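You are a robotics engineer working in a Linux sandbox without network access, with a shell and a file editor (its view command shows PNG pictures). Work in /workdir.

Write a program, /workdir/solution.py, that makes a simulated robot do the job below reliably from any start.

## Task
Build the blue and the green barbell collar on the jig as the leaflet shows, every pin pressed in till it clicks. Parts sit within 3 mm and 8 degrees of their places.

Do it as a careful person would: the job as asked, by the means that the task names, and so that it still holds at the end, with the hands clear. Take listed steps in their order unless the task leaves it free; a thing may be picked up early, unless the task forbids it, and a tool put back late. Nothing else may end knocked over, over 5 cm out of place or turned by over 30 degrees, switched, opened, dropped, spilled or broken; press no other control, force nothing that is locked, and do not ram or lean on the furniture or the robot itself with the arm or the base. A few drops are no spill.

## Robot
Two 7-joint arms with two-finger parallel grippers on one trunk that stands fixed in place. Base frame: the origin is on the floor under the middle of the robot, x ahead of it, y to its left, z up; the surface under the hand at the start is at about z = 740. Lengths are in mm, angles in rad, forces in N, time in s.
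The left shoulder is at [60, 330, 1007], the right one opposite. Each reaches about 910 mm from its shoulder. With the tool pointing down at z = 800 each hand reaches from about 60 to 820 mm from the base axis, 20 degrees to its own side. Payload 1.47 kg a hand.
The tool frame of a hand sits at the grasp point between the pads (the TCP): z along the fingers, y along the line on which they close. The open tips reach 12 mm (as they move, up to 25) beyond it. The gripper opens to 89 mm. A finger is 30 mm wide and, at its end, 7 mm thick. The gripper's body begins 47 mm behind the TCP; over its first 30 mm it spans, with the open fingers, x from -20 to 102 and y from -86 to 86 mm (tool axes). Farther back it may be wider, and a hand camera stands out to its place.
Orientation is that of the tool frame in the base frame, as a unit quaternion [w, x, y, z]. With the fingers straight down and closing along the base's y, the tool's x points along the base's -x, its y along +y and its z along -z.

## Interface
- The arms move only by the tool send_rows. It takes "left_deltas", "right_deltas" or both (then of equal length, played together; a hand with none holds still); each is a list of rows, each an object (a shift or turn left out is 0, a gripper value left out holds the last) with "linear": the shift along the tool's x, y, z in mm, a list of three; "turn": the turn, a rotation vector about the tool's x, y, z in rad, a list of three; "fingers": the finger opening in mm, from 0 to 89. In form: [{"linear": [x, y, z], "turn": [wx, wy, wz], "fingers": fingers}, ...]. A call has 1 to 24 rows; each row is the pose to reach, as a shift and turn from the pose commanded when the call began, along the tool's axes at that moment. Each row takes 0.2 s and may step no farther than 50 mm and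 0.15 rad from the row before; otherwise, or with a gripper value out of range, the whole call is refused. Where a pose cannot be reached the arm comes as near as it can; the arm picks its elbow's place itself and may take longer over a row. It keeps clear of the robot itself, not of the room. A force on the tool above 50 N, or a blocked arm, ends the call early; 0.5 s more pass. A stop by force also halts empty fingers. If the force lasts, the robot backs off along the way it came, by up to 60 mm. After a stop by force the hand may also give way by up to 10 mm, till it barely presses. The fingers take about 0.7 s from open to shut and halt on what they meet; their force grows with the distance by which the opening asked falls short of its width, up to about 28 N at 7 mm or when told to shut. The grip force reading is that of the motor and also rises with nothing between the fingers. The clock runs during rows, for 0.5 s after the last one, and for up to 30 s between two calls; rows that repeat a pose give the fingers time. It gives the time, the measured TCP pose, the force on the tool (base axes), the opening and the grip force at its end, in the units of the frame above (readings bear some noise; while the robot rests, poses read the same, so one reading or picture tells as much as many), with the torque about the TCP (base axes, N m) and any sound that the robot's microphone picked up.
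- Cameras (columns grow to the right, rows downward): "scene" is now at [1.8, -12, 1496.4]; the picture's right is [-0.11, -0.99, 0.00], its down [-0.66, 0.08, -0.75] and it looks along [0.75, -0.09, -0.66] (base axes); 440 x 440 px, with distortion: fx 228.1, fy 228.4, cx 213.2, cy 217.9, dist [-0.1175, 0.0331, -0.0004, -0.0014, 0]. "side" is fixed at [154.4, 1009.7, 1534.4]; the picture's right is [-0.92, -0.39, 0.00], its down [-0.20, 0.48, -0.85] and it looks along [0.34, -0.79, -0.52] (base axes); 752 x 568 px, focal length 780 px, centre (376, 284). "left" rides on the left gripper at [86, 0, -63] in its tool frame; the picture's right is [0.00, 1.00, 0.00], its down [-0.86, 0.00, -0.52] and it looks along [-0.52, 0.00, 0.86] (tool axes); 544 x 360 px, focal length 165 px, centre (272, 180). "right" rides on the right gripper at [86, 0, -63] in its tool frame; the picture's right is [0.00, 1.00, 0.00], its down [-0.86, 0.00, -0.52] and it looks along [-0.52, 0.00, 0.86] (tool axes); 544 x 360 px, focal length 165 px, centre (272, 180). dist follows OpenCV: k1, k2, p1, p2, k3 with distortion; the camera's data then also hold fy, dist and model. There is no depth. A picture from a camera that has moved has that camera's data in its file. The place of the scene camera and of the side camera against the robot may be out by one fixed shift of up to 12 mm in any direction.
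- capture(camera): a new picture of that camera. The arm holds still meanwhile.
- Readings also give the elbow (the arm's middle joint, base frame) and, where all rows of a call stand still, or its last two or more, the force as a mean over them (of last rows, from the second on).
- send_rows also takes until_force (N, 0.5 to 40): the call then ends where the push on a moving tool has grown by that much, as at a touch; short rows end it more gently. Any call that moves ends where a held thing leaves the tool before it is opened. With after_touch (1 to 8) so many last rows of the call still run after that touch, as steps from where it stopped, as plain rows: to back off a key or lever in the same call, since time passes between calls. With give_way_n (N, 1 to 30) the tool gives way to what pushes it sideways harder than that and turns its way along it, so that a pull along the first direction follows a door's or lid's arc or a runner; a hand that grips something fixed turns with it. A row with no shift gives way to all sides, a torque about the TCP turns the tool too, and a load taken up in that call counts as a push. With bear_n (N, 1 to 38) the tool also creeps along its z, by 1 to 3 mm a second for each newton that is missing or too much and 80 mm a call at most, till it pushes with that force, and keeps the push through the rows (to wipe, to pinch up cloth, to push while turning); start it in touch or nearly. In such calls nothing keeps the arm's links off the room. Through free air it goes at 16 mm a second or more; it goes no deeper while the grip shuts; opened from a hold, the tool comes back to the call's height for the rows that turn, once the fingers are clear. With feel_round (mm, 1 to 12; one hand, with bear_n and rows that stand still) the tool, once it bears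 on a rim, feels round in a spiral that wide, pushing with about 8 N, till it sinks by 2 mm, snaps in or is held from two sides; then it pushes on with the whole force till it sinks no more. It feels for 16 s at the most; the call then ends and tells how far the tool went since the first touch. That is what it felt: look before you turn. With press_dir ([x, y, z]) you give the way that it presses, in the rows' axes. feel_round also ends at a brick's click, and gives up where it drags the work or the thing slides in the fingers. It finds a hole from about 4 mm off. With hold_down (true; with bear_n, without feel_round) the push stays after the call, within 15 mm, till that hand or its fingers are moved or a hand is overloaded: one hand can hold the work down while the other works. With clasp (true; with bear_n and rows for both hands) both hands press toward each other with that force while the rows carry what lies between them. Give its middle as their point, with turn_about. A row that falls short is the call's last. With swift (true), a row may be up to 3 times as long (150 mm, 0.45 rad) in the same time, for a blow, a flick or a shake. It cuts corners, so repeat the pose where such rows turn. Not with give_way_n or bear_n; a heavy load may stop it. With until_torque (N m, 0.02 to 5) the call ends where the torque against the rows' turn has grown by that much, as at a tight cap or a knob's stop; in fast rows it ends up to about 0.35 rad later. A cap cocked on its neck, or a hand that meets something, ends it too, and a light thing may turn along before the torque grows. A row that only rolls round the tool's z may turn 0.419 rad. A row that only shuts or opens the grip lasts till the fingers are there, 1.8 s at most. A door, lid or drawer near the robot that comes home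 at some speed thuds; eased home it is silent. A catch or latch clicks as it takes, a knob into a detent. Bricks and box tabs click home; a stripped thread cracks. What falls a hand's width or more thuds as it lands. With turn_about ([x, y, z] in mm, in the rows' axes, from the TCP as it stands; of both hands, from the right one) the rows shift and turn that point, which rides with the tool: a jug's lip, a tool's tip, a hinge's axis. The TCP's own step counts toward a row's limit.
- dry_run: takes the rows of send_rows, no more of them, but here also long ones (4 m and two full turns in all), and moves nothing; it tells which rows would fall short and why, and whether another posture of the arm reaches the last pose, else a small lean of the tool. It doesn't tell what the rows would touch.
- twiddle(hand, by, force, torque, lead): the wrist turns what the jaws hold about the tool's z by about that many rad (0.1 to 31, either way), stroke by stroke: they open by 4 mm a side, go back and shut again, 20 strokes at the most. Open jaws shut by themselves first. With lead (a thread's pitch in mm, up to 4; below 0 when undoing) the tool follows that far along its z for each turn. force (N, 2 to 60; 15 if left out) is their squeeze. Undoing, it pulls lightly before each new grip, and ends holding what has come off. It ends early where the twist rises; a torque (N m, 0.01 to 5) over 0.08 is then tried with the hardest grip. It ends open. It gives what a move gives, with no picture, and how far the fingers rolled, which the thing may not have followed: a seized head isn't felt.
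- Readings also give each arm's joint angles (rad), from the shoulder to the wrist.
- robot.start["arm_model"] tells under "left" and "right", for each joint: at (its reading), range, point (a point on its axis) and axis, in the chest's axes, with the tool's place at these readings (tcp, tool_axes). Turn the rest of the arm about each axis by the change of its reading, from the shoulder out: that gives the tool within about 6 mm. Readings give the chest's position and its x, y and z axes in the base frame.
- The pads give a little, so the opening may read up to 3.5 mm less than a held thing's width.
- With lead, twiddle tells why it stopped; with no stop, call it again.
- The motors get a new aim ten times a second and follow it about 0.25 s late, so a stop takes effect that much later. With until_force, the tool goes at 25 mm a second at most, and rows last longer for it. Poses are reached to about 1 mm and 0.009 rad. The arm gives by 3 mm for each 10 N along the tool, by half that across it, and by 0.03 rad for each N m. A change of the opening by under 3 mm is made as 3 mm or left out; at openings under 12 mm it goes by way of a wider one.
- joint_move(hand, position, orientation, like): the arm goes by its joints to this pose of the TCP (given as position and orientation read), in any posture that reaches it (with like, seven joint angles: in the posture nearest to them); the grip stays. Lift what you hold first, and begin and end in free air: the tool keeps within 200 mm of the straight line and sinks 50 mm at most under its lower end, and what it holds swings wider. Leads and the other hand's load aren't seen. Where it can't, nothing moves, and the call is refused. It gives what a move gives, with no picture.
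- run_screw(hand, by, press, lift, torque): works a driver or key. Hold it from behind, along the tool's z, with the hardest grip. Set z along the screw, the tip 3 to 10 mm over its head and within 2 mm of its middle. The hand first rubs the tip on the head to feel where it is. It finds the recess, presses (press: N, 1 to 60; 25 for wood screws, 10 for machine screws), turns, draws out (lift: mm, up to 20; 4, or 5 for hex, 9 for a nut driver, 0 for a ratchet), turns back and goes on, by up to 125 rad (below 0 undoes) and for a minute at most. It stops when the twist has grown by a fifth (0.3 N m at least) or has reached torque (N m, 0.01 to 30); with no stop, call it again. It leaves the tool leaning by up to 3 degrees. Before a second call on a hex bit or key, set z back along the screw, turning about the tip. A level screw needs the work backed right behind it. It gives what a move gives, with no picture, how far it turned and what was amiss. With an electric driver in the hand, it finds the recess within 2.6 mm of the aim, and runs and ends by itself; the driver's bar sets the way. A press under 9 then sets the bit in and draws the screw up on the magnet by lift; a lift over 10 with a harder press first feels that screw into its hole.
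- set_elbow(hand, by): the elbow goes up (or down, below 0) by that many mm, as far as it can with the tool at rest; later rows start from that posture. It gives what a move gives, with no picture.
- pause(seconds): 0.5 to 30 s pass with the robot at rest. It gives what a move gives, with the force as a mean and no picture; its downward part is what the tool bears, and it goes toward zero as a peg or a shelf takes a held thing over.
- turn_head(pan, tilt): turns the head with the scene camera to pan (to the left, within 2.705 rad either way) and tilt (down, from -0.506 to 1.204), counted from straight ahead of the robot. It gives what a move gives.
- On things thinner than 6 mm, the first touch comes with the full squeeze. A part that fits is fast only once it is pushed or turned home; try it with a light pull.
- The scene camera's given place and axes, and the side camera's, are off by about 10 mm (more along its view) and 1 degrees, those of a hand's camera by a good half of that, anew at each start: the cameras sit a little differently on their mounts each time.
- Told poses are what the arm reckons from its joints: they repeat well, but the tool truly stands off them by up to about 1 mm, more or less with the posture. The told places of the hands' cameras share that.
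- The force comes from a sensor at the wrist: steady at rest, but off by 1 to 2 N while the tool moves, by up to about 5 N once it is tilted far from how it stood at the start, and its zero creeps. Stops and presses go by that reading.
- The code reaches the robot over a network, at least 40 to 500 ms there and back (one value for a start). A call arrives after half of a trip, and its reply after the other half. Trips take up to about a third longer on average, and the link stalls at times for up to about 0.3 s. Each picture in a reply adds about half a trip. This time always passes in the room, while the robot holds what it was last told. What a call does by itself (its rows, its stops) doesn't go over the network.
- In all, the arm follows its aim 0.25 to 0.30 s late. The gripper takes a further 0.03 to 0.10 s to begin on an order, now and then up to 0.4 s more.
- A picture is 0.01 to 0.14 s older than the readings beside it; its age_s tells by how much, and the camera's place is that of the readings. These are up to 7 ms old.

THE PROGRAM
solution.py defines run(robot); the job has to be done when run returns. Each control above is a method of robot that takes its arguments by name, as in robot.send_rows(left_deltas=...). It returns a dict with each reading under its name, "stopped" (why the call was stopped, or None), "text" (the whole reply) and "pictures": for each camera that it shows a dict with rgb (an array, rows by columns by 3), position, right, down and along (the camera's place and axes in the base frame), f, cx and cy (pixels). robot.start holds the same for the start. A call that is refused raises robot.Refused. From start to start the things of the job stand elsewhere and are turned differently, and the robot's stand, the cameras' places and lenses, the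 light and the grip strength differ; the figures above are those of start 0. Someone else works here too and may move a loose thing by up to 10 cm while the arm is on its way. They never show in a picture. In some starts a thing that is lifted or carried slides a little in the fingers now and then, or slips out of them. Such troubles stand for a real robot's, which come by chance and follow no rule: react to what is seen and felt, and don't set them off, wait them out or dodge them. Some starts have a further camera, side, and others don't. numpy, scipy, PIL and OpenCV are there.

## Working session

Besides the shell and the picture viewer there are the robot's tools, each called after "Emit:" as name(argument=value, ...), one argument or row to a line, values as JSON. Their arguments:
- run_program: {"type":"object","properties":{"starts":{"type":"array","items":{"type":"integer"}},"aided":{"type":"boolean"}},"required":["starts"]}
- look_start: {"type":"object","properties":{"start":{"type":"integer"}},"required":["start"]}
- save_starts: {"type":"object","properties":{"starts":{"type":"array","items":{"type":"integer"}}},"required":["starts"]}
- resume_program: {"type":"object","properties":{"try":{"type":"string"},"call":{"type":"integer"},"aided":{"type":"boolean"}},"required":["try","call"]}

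Start 0 reads:
clock: 0.0
left_position: [429.5, 172.0, 1040.0]
left_orientation: [0.001, -0.005, 1.0, 0.003]
left_force: [0.0, 0.0, 0.0]
left_wrist_torque: [0.0, 0.0, 0.0]
left_finger_gap: 88.9
left_grip_force: 0.0
left_joint angles: [0.682, -0.269, -0.244, 2.1, -0.072, 1.304, -2.667]
left_elbow: [46.0, 358.2, 1303.0]
right_position: [433.6, -163.1, 1070.4]
right_orientation: [0.001, 0.0, 1.0, 0.0]
right_force: [0.0, 0.0, 0.0]
right_wrist_torque: [0.0, 0.0, 0.0]
right_finger_gap: 88.9
right_grip_force: 0.0
right_joint angles: [1.482, -0.408, -0.867, 1.983, -0.312, 1.438, -2.442]
right_elbow: [93.0, -419.0, 1289.0]
chest position: [0.1, 0.1, 1007.0]
chest axes: [[1.0, 0.0004, 0.0], [-0.0004, 1.0, 0.0], [0.0, 0.0, 1.0]]
head pan, tilt: [-0.115, 0.723]
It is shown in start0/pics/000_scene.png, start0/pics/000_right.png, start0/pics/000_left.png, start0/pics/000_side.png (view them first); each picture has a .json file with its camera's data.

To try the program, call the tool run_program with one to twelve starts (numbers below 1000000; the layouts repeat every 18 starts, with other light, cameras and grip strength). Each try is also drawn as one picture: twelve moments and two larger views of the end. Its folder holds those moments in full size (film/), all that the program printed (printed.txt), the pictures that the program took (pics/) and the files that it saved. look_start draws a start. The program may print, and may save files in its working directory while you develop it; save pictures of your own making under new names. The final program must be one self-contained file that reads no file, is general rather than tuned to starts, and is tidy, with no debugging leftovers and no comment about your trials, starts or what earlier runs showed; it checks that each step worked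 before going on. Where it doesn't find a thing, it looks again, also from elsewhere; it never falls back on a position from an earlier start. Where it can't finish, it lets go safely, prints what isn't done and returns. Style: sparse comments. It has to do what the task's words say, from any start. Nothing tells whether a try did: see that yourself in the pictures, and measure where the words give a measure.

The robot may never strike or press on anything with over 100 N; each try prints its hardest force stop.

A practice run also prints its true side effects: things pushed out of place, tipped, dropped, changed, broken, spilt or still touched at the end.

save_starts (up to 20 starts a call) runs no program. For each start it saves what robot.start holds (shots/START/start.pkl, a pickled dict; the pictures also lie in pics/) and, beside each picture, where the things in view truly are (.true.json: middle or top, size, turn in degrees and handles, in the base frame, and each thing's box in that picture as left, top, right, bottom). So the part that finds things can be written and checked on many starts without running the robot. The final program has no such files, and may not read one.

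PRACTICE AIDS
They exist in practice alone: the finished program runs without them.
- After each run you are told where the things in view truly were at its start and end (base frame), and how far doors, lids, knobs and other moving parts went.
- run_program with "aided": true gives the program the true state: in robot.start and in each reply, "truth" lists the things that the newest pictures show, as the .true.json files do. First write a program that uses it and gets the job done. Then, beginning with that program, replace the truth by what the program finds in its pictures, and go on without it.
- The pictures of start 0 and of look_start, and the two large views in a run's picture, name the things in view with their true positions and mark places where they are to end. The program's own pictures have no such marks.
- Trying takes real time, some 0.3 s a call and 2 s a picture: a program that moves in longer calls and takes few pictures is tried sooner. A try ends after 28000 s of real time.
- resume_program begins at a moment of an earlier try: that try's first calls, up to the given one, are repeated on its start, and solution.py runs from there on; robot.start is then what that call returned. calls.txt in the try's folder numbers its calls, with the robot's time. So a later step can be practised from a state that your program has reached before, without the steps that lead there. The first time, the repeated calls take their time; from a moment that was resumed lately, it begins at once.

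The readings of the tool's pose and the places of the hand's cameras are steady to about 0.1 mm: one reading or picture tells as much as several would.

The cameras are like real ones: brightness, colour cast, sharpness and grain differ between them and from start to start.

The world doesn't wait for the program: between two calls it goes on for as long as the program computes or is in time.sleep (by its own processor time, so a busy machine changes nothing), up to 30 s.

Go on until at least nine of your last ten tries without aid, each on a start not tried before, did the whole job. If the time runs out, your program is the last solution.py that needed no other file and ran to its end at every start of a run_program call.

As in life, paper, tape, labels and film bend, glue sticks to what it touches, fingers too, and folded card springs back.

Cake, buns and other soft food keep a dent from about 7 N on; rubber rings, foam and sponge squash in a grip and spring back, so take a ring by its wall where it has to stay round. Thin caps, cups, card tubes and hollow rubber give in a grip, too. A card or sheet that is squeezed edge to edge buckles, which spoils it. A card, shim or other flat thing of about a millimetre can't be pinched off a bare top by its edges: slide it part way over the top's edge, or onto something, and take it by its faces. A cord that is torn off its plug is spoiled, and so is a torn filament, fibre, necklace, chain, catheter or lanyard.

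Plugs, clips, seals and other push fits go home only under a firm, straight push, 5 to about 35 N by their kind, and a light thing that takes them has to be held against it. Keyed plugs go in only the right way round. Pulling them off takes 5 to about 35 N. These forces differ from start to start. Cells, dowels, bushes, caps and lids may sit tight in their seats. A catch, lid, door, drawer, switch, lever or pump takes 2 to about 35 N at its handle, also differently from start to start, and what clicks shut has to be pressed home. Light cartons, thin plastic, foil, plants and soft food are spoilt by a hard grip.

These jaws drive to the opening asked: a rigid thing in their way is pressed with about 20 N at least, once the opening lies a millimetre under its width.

```bash
cd /workdir; ls -laR . | head -60; nproc; free -g; python3 -c "import numpy, scipy, cv2, PIL; print(numpy.__version__, scipy.__version__, cv2.__version__, PIL.__version__)"; python3 --version
```

```text
.:
total 16
drwxr-xr-x  4 agent agent 4096 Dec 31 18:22 .
drwxr-xr-x 22 root  root  4096 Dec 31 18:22 ..
drwxr-xr-x  2 agent agent 4096 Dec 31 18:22 pics
drwxr-xr-x  3 agent agent 4096 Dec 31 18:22 start0

./pics:
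total 8
drwxr-xr-x 2 agent agent 4096 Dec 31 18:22 .
drwxr-xr-x 4 agent agent 4096 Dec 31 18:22 ..

./start0:
total 12
drwxr-xr-x 3 agent agent 4096 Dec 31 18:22 .
drwxr-xr-x 4 agent agent 4096 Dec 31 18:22 ..
drwxr-xr-x 2 agent agent 4096 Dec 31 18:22 pics

./start0/pics:
total 1372
drwxr-xr-x 2 agent agent   4096 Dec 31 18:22 .
drwxr-xr-x 3 agent agent   4096 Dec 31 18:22 ..
-rw-r--r-- 1 agent agent    192 Jan  1  1970 000_left.json
-rw-r--r-- 1 agent agent 249535 Jan  1  1970 000_left.png
-rw-r--r-- 1 agent agent    195 Jan  1  1970 000_right.json
-rw-r--r-- 1 agent agent 293838 Jan  1  1970 000_right.png
-rw-r--r-- 1 agent agent    274 Jan  1  1970 000_scene.json
-rw-r--r-- 1 agent agent 319158 Jan  1  1970 000_scene.png
-rw-r--r-- 1 agent agent    198 Jan  1  1970 000_side.json
-rw-r--r-- 1 agent agent 514947 Jan  1  1970 000_side.png
2
               total        used        free      shared  buff/cache   available
Mem:               3           0           3           0           0           3
Swap:              0           0           0
2.3.5 1.16.1 4.12.0 12.3.0
Python 3.13.15
```

View /workdir/start0/pics/000_scene.png

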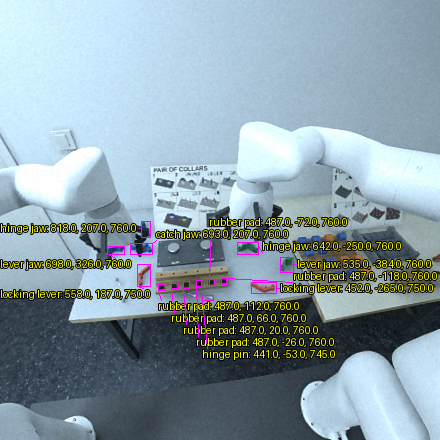

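View /workdir/start0/pics/000_right.png

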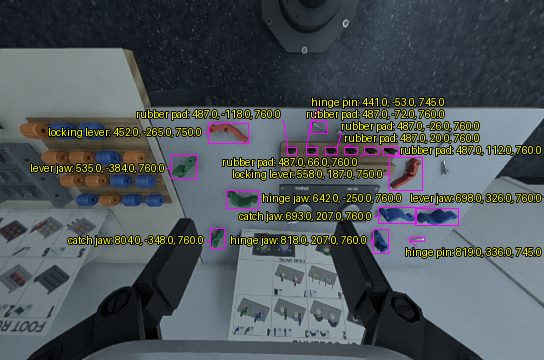

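View /workdir/start0/pics/000_left.png

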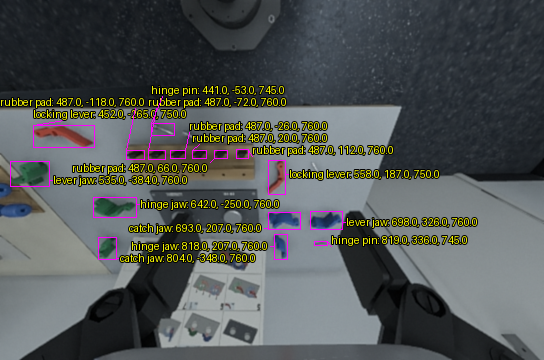

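View /workdir/start0/pics/000_side.png

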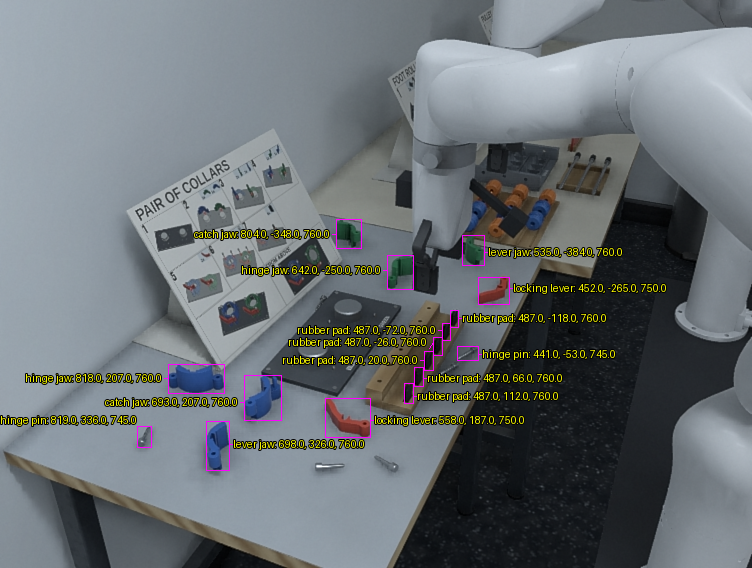

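Emit:
save_starts(
  starts=[0,1,2,3,4,5,6,7,8,9,10,11,12,13,14,15,16,17],
)

```text
shots/0: start.pkl, pics/000_scene.true.json, pics/000_right.true.json, pics/000_left.true.json, pics/000_side.true.json
shots/1: start.pkl, pics/000_scene.true.json, pics/000_right.true.json, pics/000_left.true.json, pics/000_side.true.json
shots/2: start.pkl, pics/000_scene.true.json, pics/000_right.true.json, pics/000_left.true.json, pics/000_side.true.json
shots/3: start.pkl, pics/000_scene.true.json, pics/000_right.true.json, pics/000_left.true.json, pics/000_side.true.json
shots/4: start.pkl, pics/000_scene.true.json, pics/000_right.true.json, pics/000_left.true.json, pics/000_side.true.json
shots/5: start.pkl, pics/000_scene.true.json, pics/000_right.true.json, pics/000_left.true.json, pics/000_side.true.json
shots/6: start.pkl, pics/000_scene.true.json, pics/000_right.true.json, pics/000_left.true.json, pics/000_side.true.json
shots/7: start.pkl, pics/000_scene.true.json, pics/000_right.true.json, pics/000_left.true.json, pics/000_side.true.json
shots/8: start.pkl, pics/000_scene.true.json, pics/000_right.true.json, pics/000_left.true.json, pics/000_side.true.json
shots/9: start.pkl, pics/000_scene.true.json, pics/000_right.true.json, pics/000_left.true.json, pics/000_side.true.json
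shots/10: start.pkl, pics/000_scene.true.json, pics/000_right.true.json, pics/000_left.true.json, pics/000_side.true.json
shots/11: start.pkl, pics/000_scene.true.json, pics/000_right.true.json, pics/000_left.true.json, pics/000_side.true.json
shots/12: start.pkl, pics/000_scene.true.json, pics/000_right.true.json, pics/000_left.true.json, pics/000_side.true.json
shots/13: start.pkl, pics/000_scene.true.json, pics/000_right.true.json, pics/000_left.true.json, pics/000_side.true.json
shots/14: start.pkl, pics/000_scene.true.json, pics/000_right.true.json, pics/000_left.true.json, pics/000_side.true.json
shots/15: start.pkl, pics/000_scene.true.json, pics/000_right.true.json, pics/000_left.true.json, pics/000_side.true.json
shots/16: start.pkl, pics/000_scene.true.json, pics/000_right.true.json, pics/000_left.true.json, pics/000_side.true.json
shots/17: start.pkl, pics/000_scene.true.json, pics/000_right.true.json, pics/000_left.true.json, pics/000_side.true.json
```

```bash
cd /workdir; cat start0/pics/*.json; ls -R shots | head -40
```

```text
{"position": [343.7, 171.8, 1102.9], "right": [-0.0076, 1.0, 0.0059], "down": [0.8558, 0.0034, 0.5172], "along": [0.5172, 0.009, -0.8558], "f": 164.6, "cx": 272.0, "cy": 180.0, "age_s": 0.042}{"position": [347.4, -162.3, 1132.3], "right": [0.0011, 1.0, 0.0005], "down": [0.8559, -0.0012, 0.5172], "along": [0.5172, -0.0001, -0.8559], "f": 164.6, "cx": 272.0, "cy": 180.0, "age_s": 0.024}{"position": [1.8, -12.0, 1496.4], "right": [-0.114, -0.9935, 0.0], "down": [-0.6564, 0.0753, -0.7506], "along": [0.7458, -0.0856, -0.6607], "f": 228.1, "cx": 213.2, "cy": 217.9, "fy": 228.4, "dist": [-0.1175, 0.0331, -0.0004, -0.0014, 0], "model": "radial", "age_s": 0.036}{"position": [154.4, 1009.7, 1534.4], "right": [-0.9189, -0.3944, 0.0], "down":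 [-0.2048, 0.4772, -0.8546], "along": [0.3371, -0.7853, -0.5193], "f": 780.3, "cx": 376.0, "cy": 284.0, "age_s": 0.101}shots:
0
1
10
11
12
13
14
15
16
17
2
3
4
5
6
7
8
9

shots/0:
pics
start.pkl

shots/0/pics:
000_left.json
000_left.png
000_left.true.json
000_right.json
000_right.png
000_right.true.json
000_scene.json
000_scene.png
000_scene.true.json
000_side.json
000_side.png
000_side.true.json

shots/1:
pics
```

```bash
cd /workdir; cat shots/0/pics/000_side.true.json; echo; python3 -c "
import pickle
d=pickle.load(open('shots/0/start.pkl','rb'))
for k,v in d.items():
    if k=='pictures':
        for c,p in v.items(): print(c,{a:(b.shape if hasattr(b,'shape') else b) for a,b in p.items()})
    else: print(k,':',v)
"
```

```text
{"time_s": 0.0, "things": [{"name": "hinge jaw", "centre": [818.0, 207.0, 760.0], "size": [89.0, 26.0, 40.0], "yaw": 21.0, "tilt": 0, "foot_top_z": [740.0, 780.0], "box": [168, 364, 224, 393]}, {"name": "catch jaw", "centre": [693.0, 207.0, 760.0], "size": [42.0, 84.0, 40.0], "yaw": -18.0, "tilt": 0, "foot_top_z": [740.0, 780.0], "box": [244, 375, 281, 420]}, {"name": "lever jaw", "centre": [698.0, 326.0, 760.0], "size": [42.0, 84.0, 40.0], "yaw": 49.0, "tilt": 0, "foot_top_z": [740.0, 780.0], "box": [206, 421, 229, 470]}, {"name": "locking lever", "centre": [558.0, 187.0, 750.0], "size": [86.0, 42.0, 20.0], "yaw": -180.0, "tilt": 0, "foot_top_z": [740.0, 760.0], "box": [325, 398, 370, 437]}, {"name": "rubber pad", "centre": [487.0, 112.0, 760.0], "size": [8.0, 20.0, 40.0], "yaw": 0.0, "tilt": 0, "foot_top_z": [740.0, 780.0], "box": [404, 383, 413, 403]}, {"name": "rubber pad", "centre": [487.0, 66.0, 760.0], "size": [8.0, 20.0, 40.0], "yaw": 0.0, "tilt": 0, "foot_top_z": [740.0, 780.0], "box": [414, 367, 423, 386]}, {"name": "rubber pad", "centre":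 [487.0, 20.0, 760.0], "size": [8.0, 20.0, 40.0], "yaw": 0.0, "tilt": 0, "foot_top_z": [740.0, 780.0], "box": [424, 351, 433, 370]}, {"name": "hinge jaw", "centre": [642.0, -250.0, 760.0], "size": [89.0, 26.0, 40.0], "yaw": -105.0, "tilt": 0, "foot_top_z": [740.0, 780.0], "box": [387, 255, 413, 289]}, {"name": "catch jaw", "centre": [804.0, -348.0, 760.0], "size": [42.0, 84.0, 40.0], "yaw": 36.0, "tilt": 0, "foot_top_z": [740.0, 780.0], "box": [336, 219, 361, 248]}, {"name": "lever jaw", "centre": [535.0, -384.0, 760.0], "size": [42.0, 84.0, 40.0], "yaw": 61.0, "tilt": 0, "foot_top_z": [740.0, 780.0], "box": [462, 235, 484, 265]}, {"name": "locking lever", "centre": [452.0, -265.0, 750.0], "size": [86.0, 42.0, 20.0], "yaw": -88.0, "tilt": 0, "foot_top_z": [740.0, 760.0], "box": [478, 277, 509, 304]}, {"name": "rubber pad", "centre": [487.0, -26.0, 760.0], "size": [8.0, 20.0, 40.0], "yaw": 0.0, "tilt": 0, "foot_top_z": [740.0, 780.0], "box": [433, 337, 442, 355]}, {"name": "rubber pad", "centre": [487.0, -72.0, 760.0], "size": [8.0, 20.0, 40.0], "yaw": 0.0, "tilt": 0, "foot_top_z": [740.0, 780.0], "box": [442, 323, 450, 340]}, {"name": "rubber pad", "centre": [487.0, -118.0, 760.0], "size": [8.0, 20.0, 40.0], "yaw": 0.0, "tilt": 0, "foot_top_z": [740.0, 780.0], "box": [450, 310, 458, 327]}, {"name": "hinge pin", "centre": [819.0, 336.0, 745.0], "size": [12.0, 12.0, 42.0], "yaw": -69.0, "tilt": 84, "foot_top_z": [737.0, 753.0], "box": [137, 426, 151, 447]}, {"name": "hinge pin", "centre": [441.0, -53.0, 745.0], "size": [12.0, 12.0, 42.0], "yaw": 131.0, "tilt": 84, "foot_top_z": [735.0, 754.0], "box": [457, 346, 478, 360]}]}
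stopped : None
text : clock: 0.0
left_position: [429.5, 172.0, 1040.0]
left_orientation: [0.001, -0.005, 1.0, 0.003]
left_force: [0.0, 0.0, 0.0]
left_wrist_torque: [0.0, 0.0, 0.0]
left_finger_gap: 88.9
left_grip_force: 0.0
left_joint angles: [0.682, -0.269, -0.244, 2.1, -0.072, 1.304, -2.667]
left_elbow: [46.0, 358.2, 1303.0]
right_position: [433.6, -163.1, 1070.4]
right_orientation: [0.001, 0.0, 1.0, 0.0]
right_force: [0.0, 0.0, 0.0]
right_wrist_torque: [0.0, 0.0, 0.0]
right_finger_gap: 88.9
right_grip_force: 0.0
right_joint angles: [1.482, -0.408, -0.867, 1.983, -0.312, 1.438, -2.442]
right_elbow: [93.0, -419.0, 1289.0]
chest position: [0.1, 0.1, 1007.0]
chest axes: [[1.0, 0.0004, 0.0], [-0.0004, 1.0, 0.0], [0.0, 0.0, 1.0]]
head pan, tilt: [-0.115, 0.723]
clock : 0.0
left_position : [429.5, 172.0, 1040.0]
left_orientation : [0.001, -0.005, 1.0, 0.003]
left_force : [0.0, 0.0, 0.0]
left_wrist_torque : [0.0, 0.0, 0.0]
left_finger_gap : 88.9
left_grip_force : 0.0
left_joint angles : [0.682, -0.269, -0.244, 2.1, -0.072, 1.304, -2.667]
left_elbow : [46.0, 358.2, 1303.0]
right_position : [433.6, -163.1, 1070.4]
right_orientation : [0.001, 0.0, 1.0, 0.0]
right_force : [0.0, 0.0, 0.0]
right_wrist_torque : [0.0, 0.0, 0.0]
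right_finger_gap : 88.9
right_grip_force : 0.0
right_joint angles : [1.482, -0.408, -0.867, 1.983, -0.312, 1.438, -2.442]
right_elbow : [93.0, -419.0, 1289.0]
chest position : [0.1, 0.1, 1007.0]
chest axes : [[1.0, 0.0004, 0.0], [-0.0004, 1.0, 0.0], [0.0, 0.0, 1.0]]
head pan, tilt : [-0.115, 0.723]
scene {'position': (3,), 'right': (3,), 'down': (3,), 'along': (3,), 'f': 228.1, 'cx': 213.2, 'cy': 217.9, 'fy': 228.4, 'dist': (5,), 'model': 'radial', 'age_s': 0.036, 'rgb': (440, 440, 3)}
right {'position': (3,), 'right': (3,), 'down': (3,), 'along': (3,), 'f': 164.6, 'cx': 272.0, 'cy': 180.0, 'age_s': 0.024, 'rgb': (360, 544, 3)}
left {'position': (3,), 'right': (3,), 'down': (3,), 'along': (3,), 'f': 164.6, 'cx': 272.0, 'cy': 180.0, 'age_s': 0.042, 'rgb': (360, 544, 3)}
side {'position': (3,), 'right': (3,), 'down': (3,), 'along': (3,), 'f': 780.3, 'cx': 376.0, 'cy': 284.0, 'age_s': 0.101, 'rgb': (568, 752, 3)}
arm_model : {'left': {'at': [0.6833, -0.26861, -0.24382, 2.10033, -0.07156, 1.30394, -2.66721], 'range': [[-3.05433, 3.05433], [-2.02458, 2.05949], [-3.05433, 3.05433], [-0.05236, 3.15905], [-3.05433, 3.05433], [-1.65806, 3.10669], [-3.05433, 3.05433]], 'point': [[60.0, 330.0, 0.0], [60.0, 330.0, 0.0], [-0.3, 379.1, 282.5], [45.8, 357.9, 296.0], [361.5, 205.0, 279.9], [361.5, 205.0, 279.9], [429.5, 171.3, 182.8]], 'axis': [[0.0, 0.0, -1.0], [0.6313, 0.7755, 0.0], [0.2058, -0.1675, -0.9642], [0.4322, 0.8995, -0.064], [-0.8617, 0.4329, 0.2648], [0.4501, 0.893, 0.0048], [-0.0012, -0.0048, 1.0]], 'slides': [False, False, False, False, False, False, False], 'tcp': [429.7, 172.0, 33.0], 'tool_axes': [[-1.0, -0.0076, -0.0012], [-0.0076, 1.0, 0.0048], [0.0012, 0.0048, -1.0]]}, 'right': {'at': [1.48213, -0.40911, -0.8683, 1.98287, -0.31224, 1.4378, -2.44154], 'range': [[-3.05433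, 3.05433], [-2.02458, 2.05949], [-3.05433, 3.05433], [-0.05236, 3.15905], [-3.05433, 3.05433], [-1.65806, 3.10669], [-3.05433, 3.05433]], 'point': [[60.0, -330.0, 0.0], [60.0, -330.0, 0.0], [49.7, -446.1, 268.8], [92.3, -418.7, 282.3], [375.0, -212.1, 310.2], [375.0, -212.1, 310.2], [433.2, -163.2, 213.3]], 'axis': [[0.0, 0.0, 1.0], [-0.9961, 0.0886, 0.0], [-0.0353, -0.3963, 0.9175], [-0.5816, 0.7547, 0.3036], [0.7588, 0.6378, -0.132], [-0.6436, 0.7654, -0.001], [0.0011, -0.0004, -1.0]], 'slides': [False, False, False, False, False, False, False], 'tcp': [433.4, -163.3, 63.5], 'tool_axes': [[-1.0, 0.0009, -0.0011], [0.0009, 1.0, -0.0004], [0.0011, -0.0004, -1.0]]}}
```

```bash
cd /workdir; mkdir -p v; python3 -c "
from PIL import Image
im=Image.open('shots/0/pics/000_side.png'); print(im.size)
im.crop((110,110,540,500)).resize((1290,1170),Image.LANCZOS).save('v/a.png')
"
```

```text
(752, 568)
```

View /workdir/v/a.png

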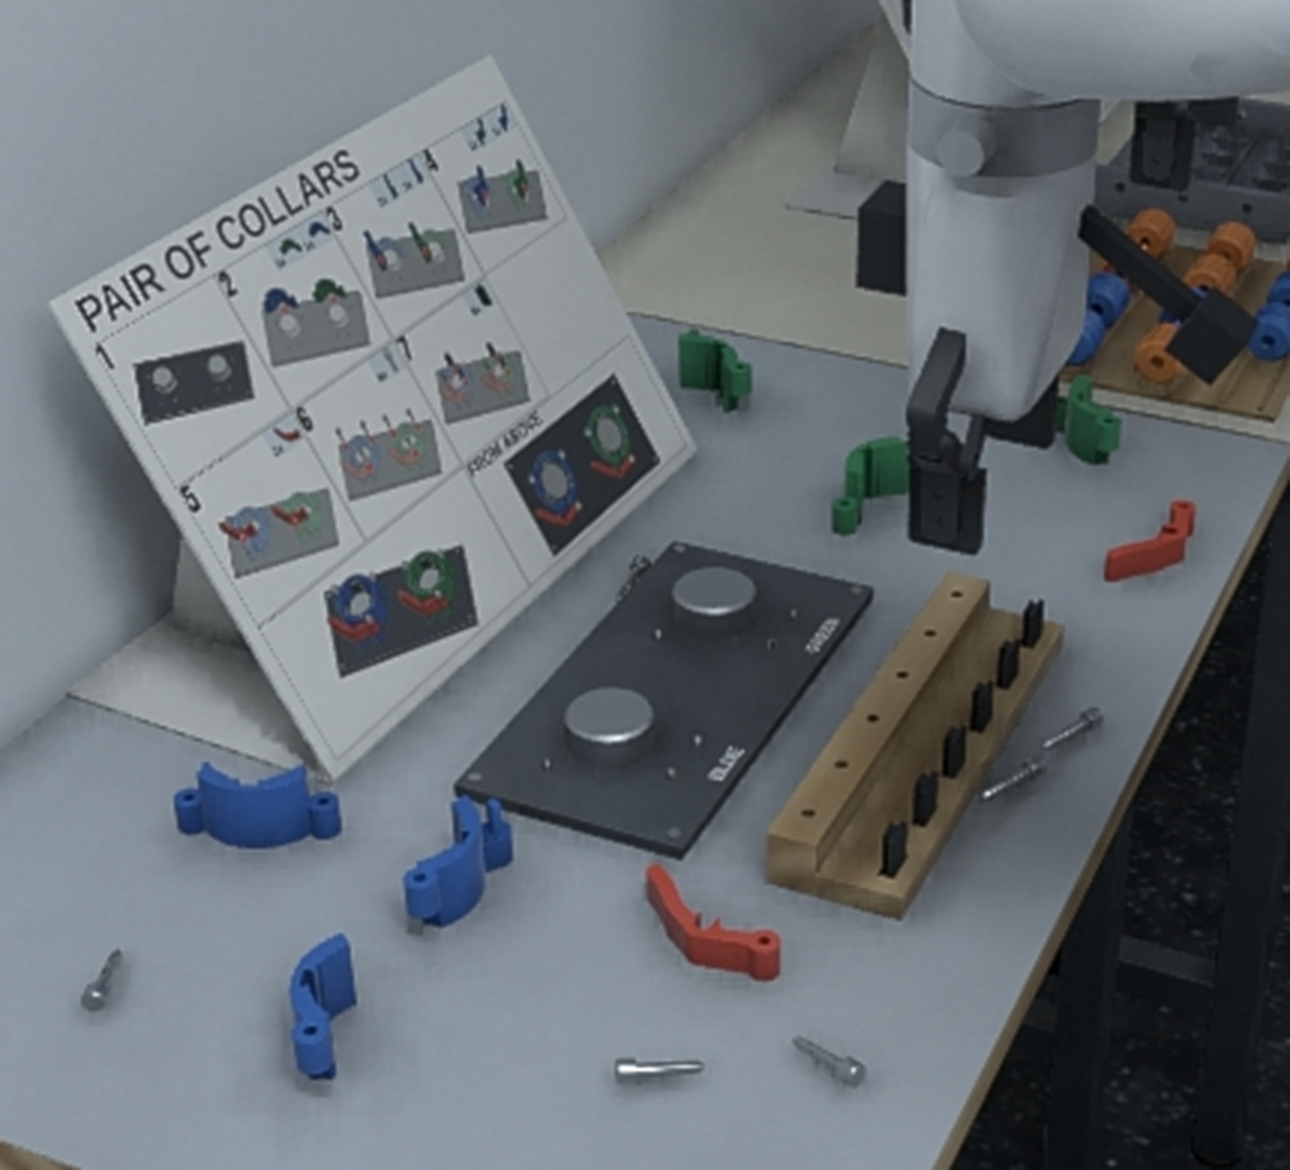

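```bash
cd /workdir; python3 -c "
from PIL import Image
import os
for g in range(3):
    W=Image.new('RGB',(752*3,568*2))
    for i in range(6):
        s=g*6+i
        im=Image.open(f'shots/{s}/pics/000_side.png'); print(s,im.size)
        W.paste(im,((i%3)*752,(i//3)*568))
    W.save(f'v/side{g}.png')
"
python3 - <<'E'
import pickle,json,glob
for s in range(18):
    d=pickle.load(open(f'/workdir/shots/{s}/start.pkl','rb'))
    print(s,d['left_position'],d['right_position'],d['chest position'],d['chest axes'][0],d['head pan, tilt'],[(c,p['f'],p['rgb'].shape) for c,p in d['pictures'].items()])
E
```

```text
0 (752, 568)
1 (752, 568)
2 (752, 568)
3 (752, 568)
4 (752, 568)
5 (752, 568)
6 (752, 568)
7 (752, 568)
8 (752, 568)
9 (752, 568)
10 (752, 568)
11 (752, 568)
12 (752, 568)
13 (752, 568)
14 (752, 568)
15 (752, 568)
16 (752, 568)
17 (752, 568)
0 [429.5, 172.0, 1040.0] [433.6, -163.1, 1070.4] [0.1, 0.1, 1007.0] [1.0, 0.0004, 0.0] [-0.115, 0.723] [('scene', 228.1, (440, 440, 3)), ('right', 164.6, (360, 544, 3)), ('left', 164.6, (360, 544, 3)), ('side', 780.3, (568, 752, 3))]
1 [450.3, 104.1, 1033.8] [459.4, -276.9, 1030.2] [0.0, 0.1, 1006.9] [1.0, 0.0004, 0.0] [-0.059, 0.716] [('scene', 260.3, (440, 440, 3)), ('right', 164.6, (360, 544, 3)), ('left', 164.6, (360, 544, 3)), ('side', 630.5, (568, 752, 3))]
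2 [461.3, 268.4, 985.5] [433.0, -161.9, 1019.0] [0.0, -0.1, 1007.0] [1.0, 0.0004, 0.0] [0.082, 0.817] [('scene', 247.9, (440, 440, 3)), ('right', 164.6, (360, 544, 3)), ('left', 164.6, (360, 544, 3)), ('side', 570.7, (568, 752, 3))]
3 [408.3, 216.6, 1025.8] [422.5, -189.0, 1059.4] [0.1, 0.0, 1007.0] [1.0, 0.0004, 0.0] [-0.07, 0.972] [('scene', 223.4, (440, 440, 3)), ('right', 164.6, (360, 544, 3)), ('left', 164.6, (360, 544, 3)), ('side', 780.3, (568, 752, 3))]
4 [449.2, 110.6, 1028.4] [420.3, -193.8, 1047.2] [0.0, -0.1, 1007.2] [1.0, 0.0004, 0.0] [-0.143, 0.967] [('scene', 200.4, (440, 440, 3)), ('right', 164.6, (360, 544, 3)), ('left', 164.6, (360, 544, 3)), ('side', 780.3, (568, 752, 3))]
5 [452.2, 98.6, 1016.7] [419.7, -330.4, 1017.9] [-0.1, 0.0, 1007.1] [1.0, 0.0004, 0.0] [-0.202, 0.937] [('scene', 216.0, (440, 440, 3)), ('right', 164.6, (360, 544, 3)), ('left', 164.6, (360, 544, 3)), ('side', 780.3, (568, 752, 3))]
6 [436.9, 153.3, 1067.1] [413.6, -207.6, 1047.7] [0.0, 0.0, 1007.0] [1.0, 0.0004, 0.0] [-0.152, 0.97] [('scene', 235.6, (440, 440, 3)), ('right', 164.6, (360, 544, 3)), ('left', 164.6, (360, 544, 3)), ('side', 731.2, (568, 752, 3))]
7 [410.0, 215.1, 1065.1] [574.0, -233.2, 994.9] [-0.2, 0.0, 1006.8] [1.0, 0.0004, 0.0] [0.087, 0.867] [('scene', 216.3, (440, 440, 3)), ('right', 164.6, (360, 544, 3)), ('left', 164.6, (360, 544, 3)), ('side', 613.8, (568, 752, 3))]
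8 [453.1, 94.9, 999.2] [421.4, -191.2, 1076.5] [0.2, -0.2, 1007.1] [1.0, 0.0004, 0.0] [-0.218, 0.979] [('scene', 260.4, (440, 440, 3)), ('right', 164.6, (360, 544, 3)), ('left', 164.6, (360, 544, 3)), ('side', 685.3, (568, 752, 3))]
9 [436.7, 153.0, 1015.2] [433.2, -162.6, 1065.7] [0.1, 0.0, 1007.1] [1.0, 0.0004, 0.0] [-0.038, 0.881] [('scene', 203.1, (440, 440, 3)), ('right', 164.6, (360, 544, 3)), ('left', 164.6, (360, 544, 3)), ('side', 733.2, (568, 752, 3))]
10 [447.5, 118.9, 987.3] [396.4, -239.2, 1064.5] [-0.2, -0.0, 1007.0] [1.0, 0.0004, 0.0] [-0.106, 0.977] [('scene', 230.0, (440, 440, 3)), ('right', 164.6, (360, 544, 3)), ('left', 164.6, (360, 544, 3)), ('side', 667.2, (568, 752, 3))]
11 [391.9, 245.9, 1059.9] [388.1, -57.0, 1057.3] [-0.0, -0.1, 1007.0] [1.0, 0.0004, 0.0] [-0.002, 0.848] [('scene', 258.8, (440, 440, 3)), ('right', 164.6, (360, 544, 3)), ('left', 164.6, (360, 544, 3)), ('side', 676.2, (568, 752, 3))]
12 [414.7, 291.1, 1055.0] [384.6, -75.4, 1069.0] [-0.2, 0.1, 1007.2] [1.0, 0.0004, 0.0] [0.113, 0.977] [('scene', 203.8, (440, 440, 3)), ('right', 164.6, (360, 544, 3)), ('left', 164.6, (360, 544, 3)), ('side', 687.8, (568, 752, 3))]
13 [462.9, -7.2, 1088.7] [447.4, -384.1, 1015.6] [-0.0, -0.1, 1007.0] [1.0, 0.0, 0.0] [-0.22, 0.99] [('scene', 215.4, (440, 440, 3)), ('right', 164.6, (360, 544, 3)), ('left', 164.6, (360, 544, 3)), ('side', 780.3, (568, 752, 3))]
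14 [467.9, 363.3, 1015.2] [452.1, -99.8, 1050.4] [0.0, -0.1, 1007.1] [1.0, 0.0004, 0.0] [-0.002, 0.895] [('scene', 243.2, (440, 440, 3)), ('right', 164.6, (360, 544, 3)), ('left', 164.6, (360, 544, 3)), ('side', 683.2, (568, 752, 3))]
15 [369.5, 129.2, 1089.1] [426.9, -178.9, 1061.9] [-0.0, 0.1, 1006.9] [1.0, 0.0004, 0.0] [-0.002, 0.963] [('scene', 258.3, (440, 440, 3)), ('right', 164.6, (360, 544, 3)), ('left', 164.6, (360, 544, 3)), ('side', 608.8, (568, 752, 3))]
16 [449.5, 110.1, 990.1] [443.2, -259.1, 1008.6] [0.1, 0.1, 1006.9] [1.0, 0.0004, 0.0] [-0.033, 1.028] [('scene', 194.4, (440, 440, 3)), ('right', 164.6, (360, 544, 3)), ('left', 164.6, (360, 544, 3)), ('side', 620.3, (568, 752, 3))]
17 [372.7, 120.2, 1085.2] [406.4, -220.6, 1049.2] [-0.0, 0.0, 1007.0] [1.0, 0.0004, 0.0] [-0.173, 0.942] [('scene', 199.7, (440, 440, 3)), ('right', 164.6, (360, 544, 3)), ('left', 164.6, (360, 544, 3)), ('side', 573.3, (568, 752, 3))]
```

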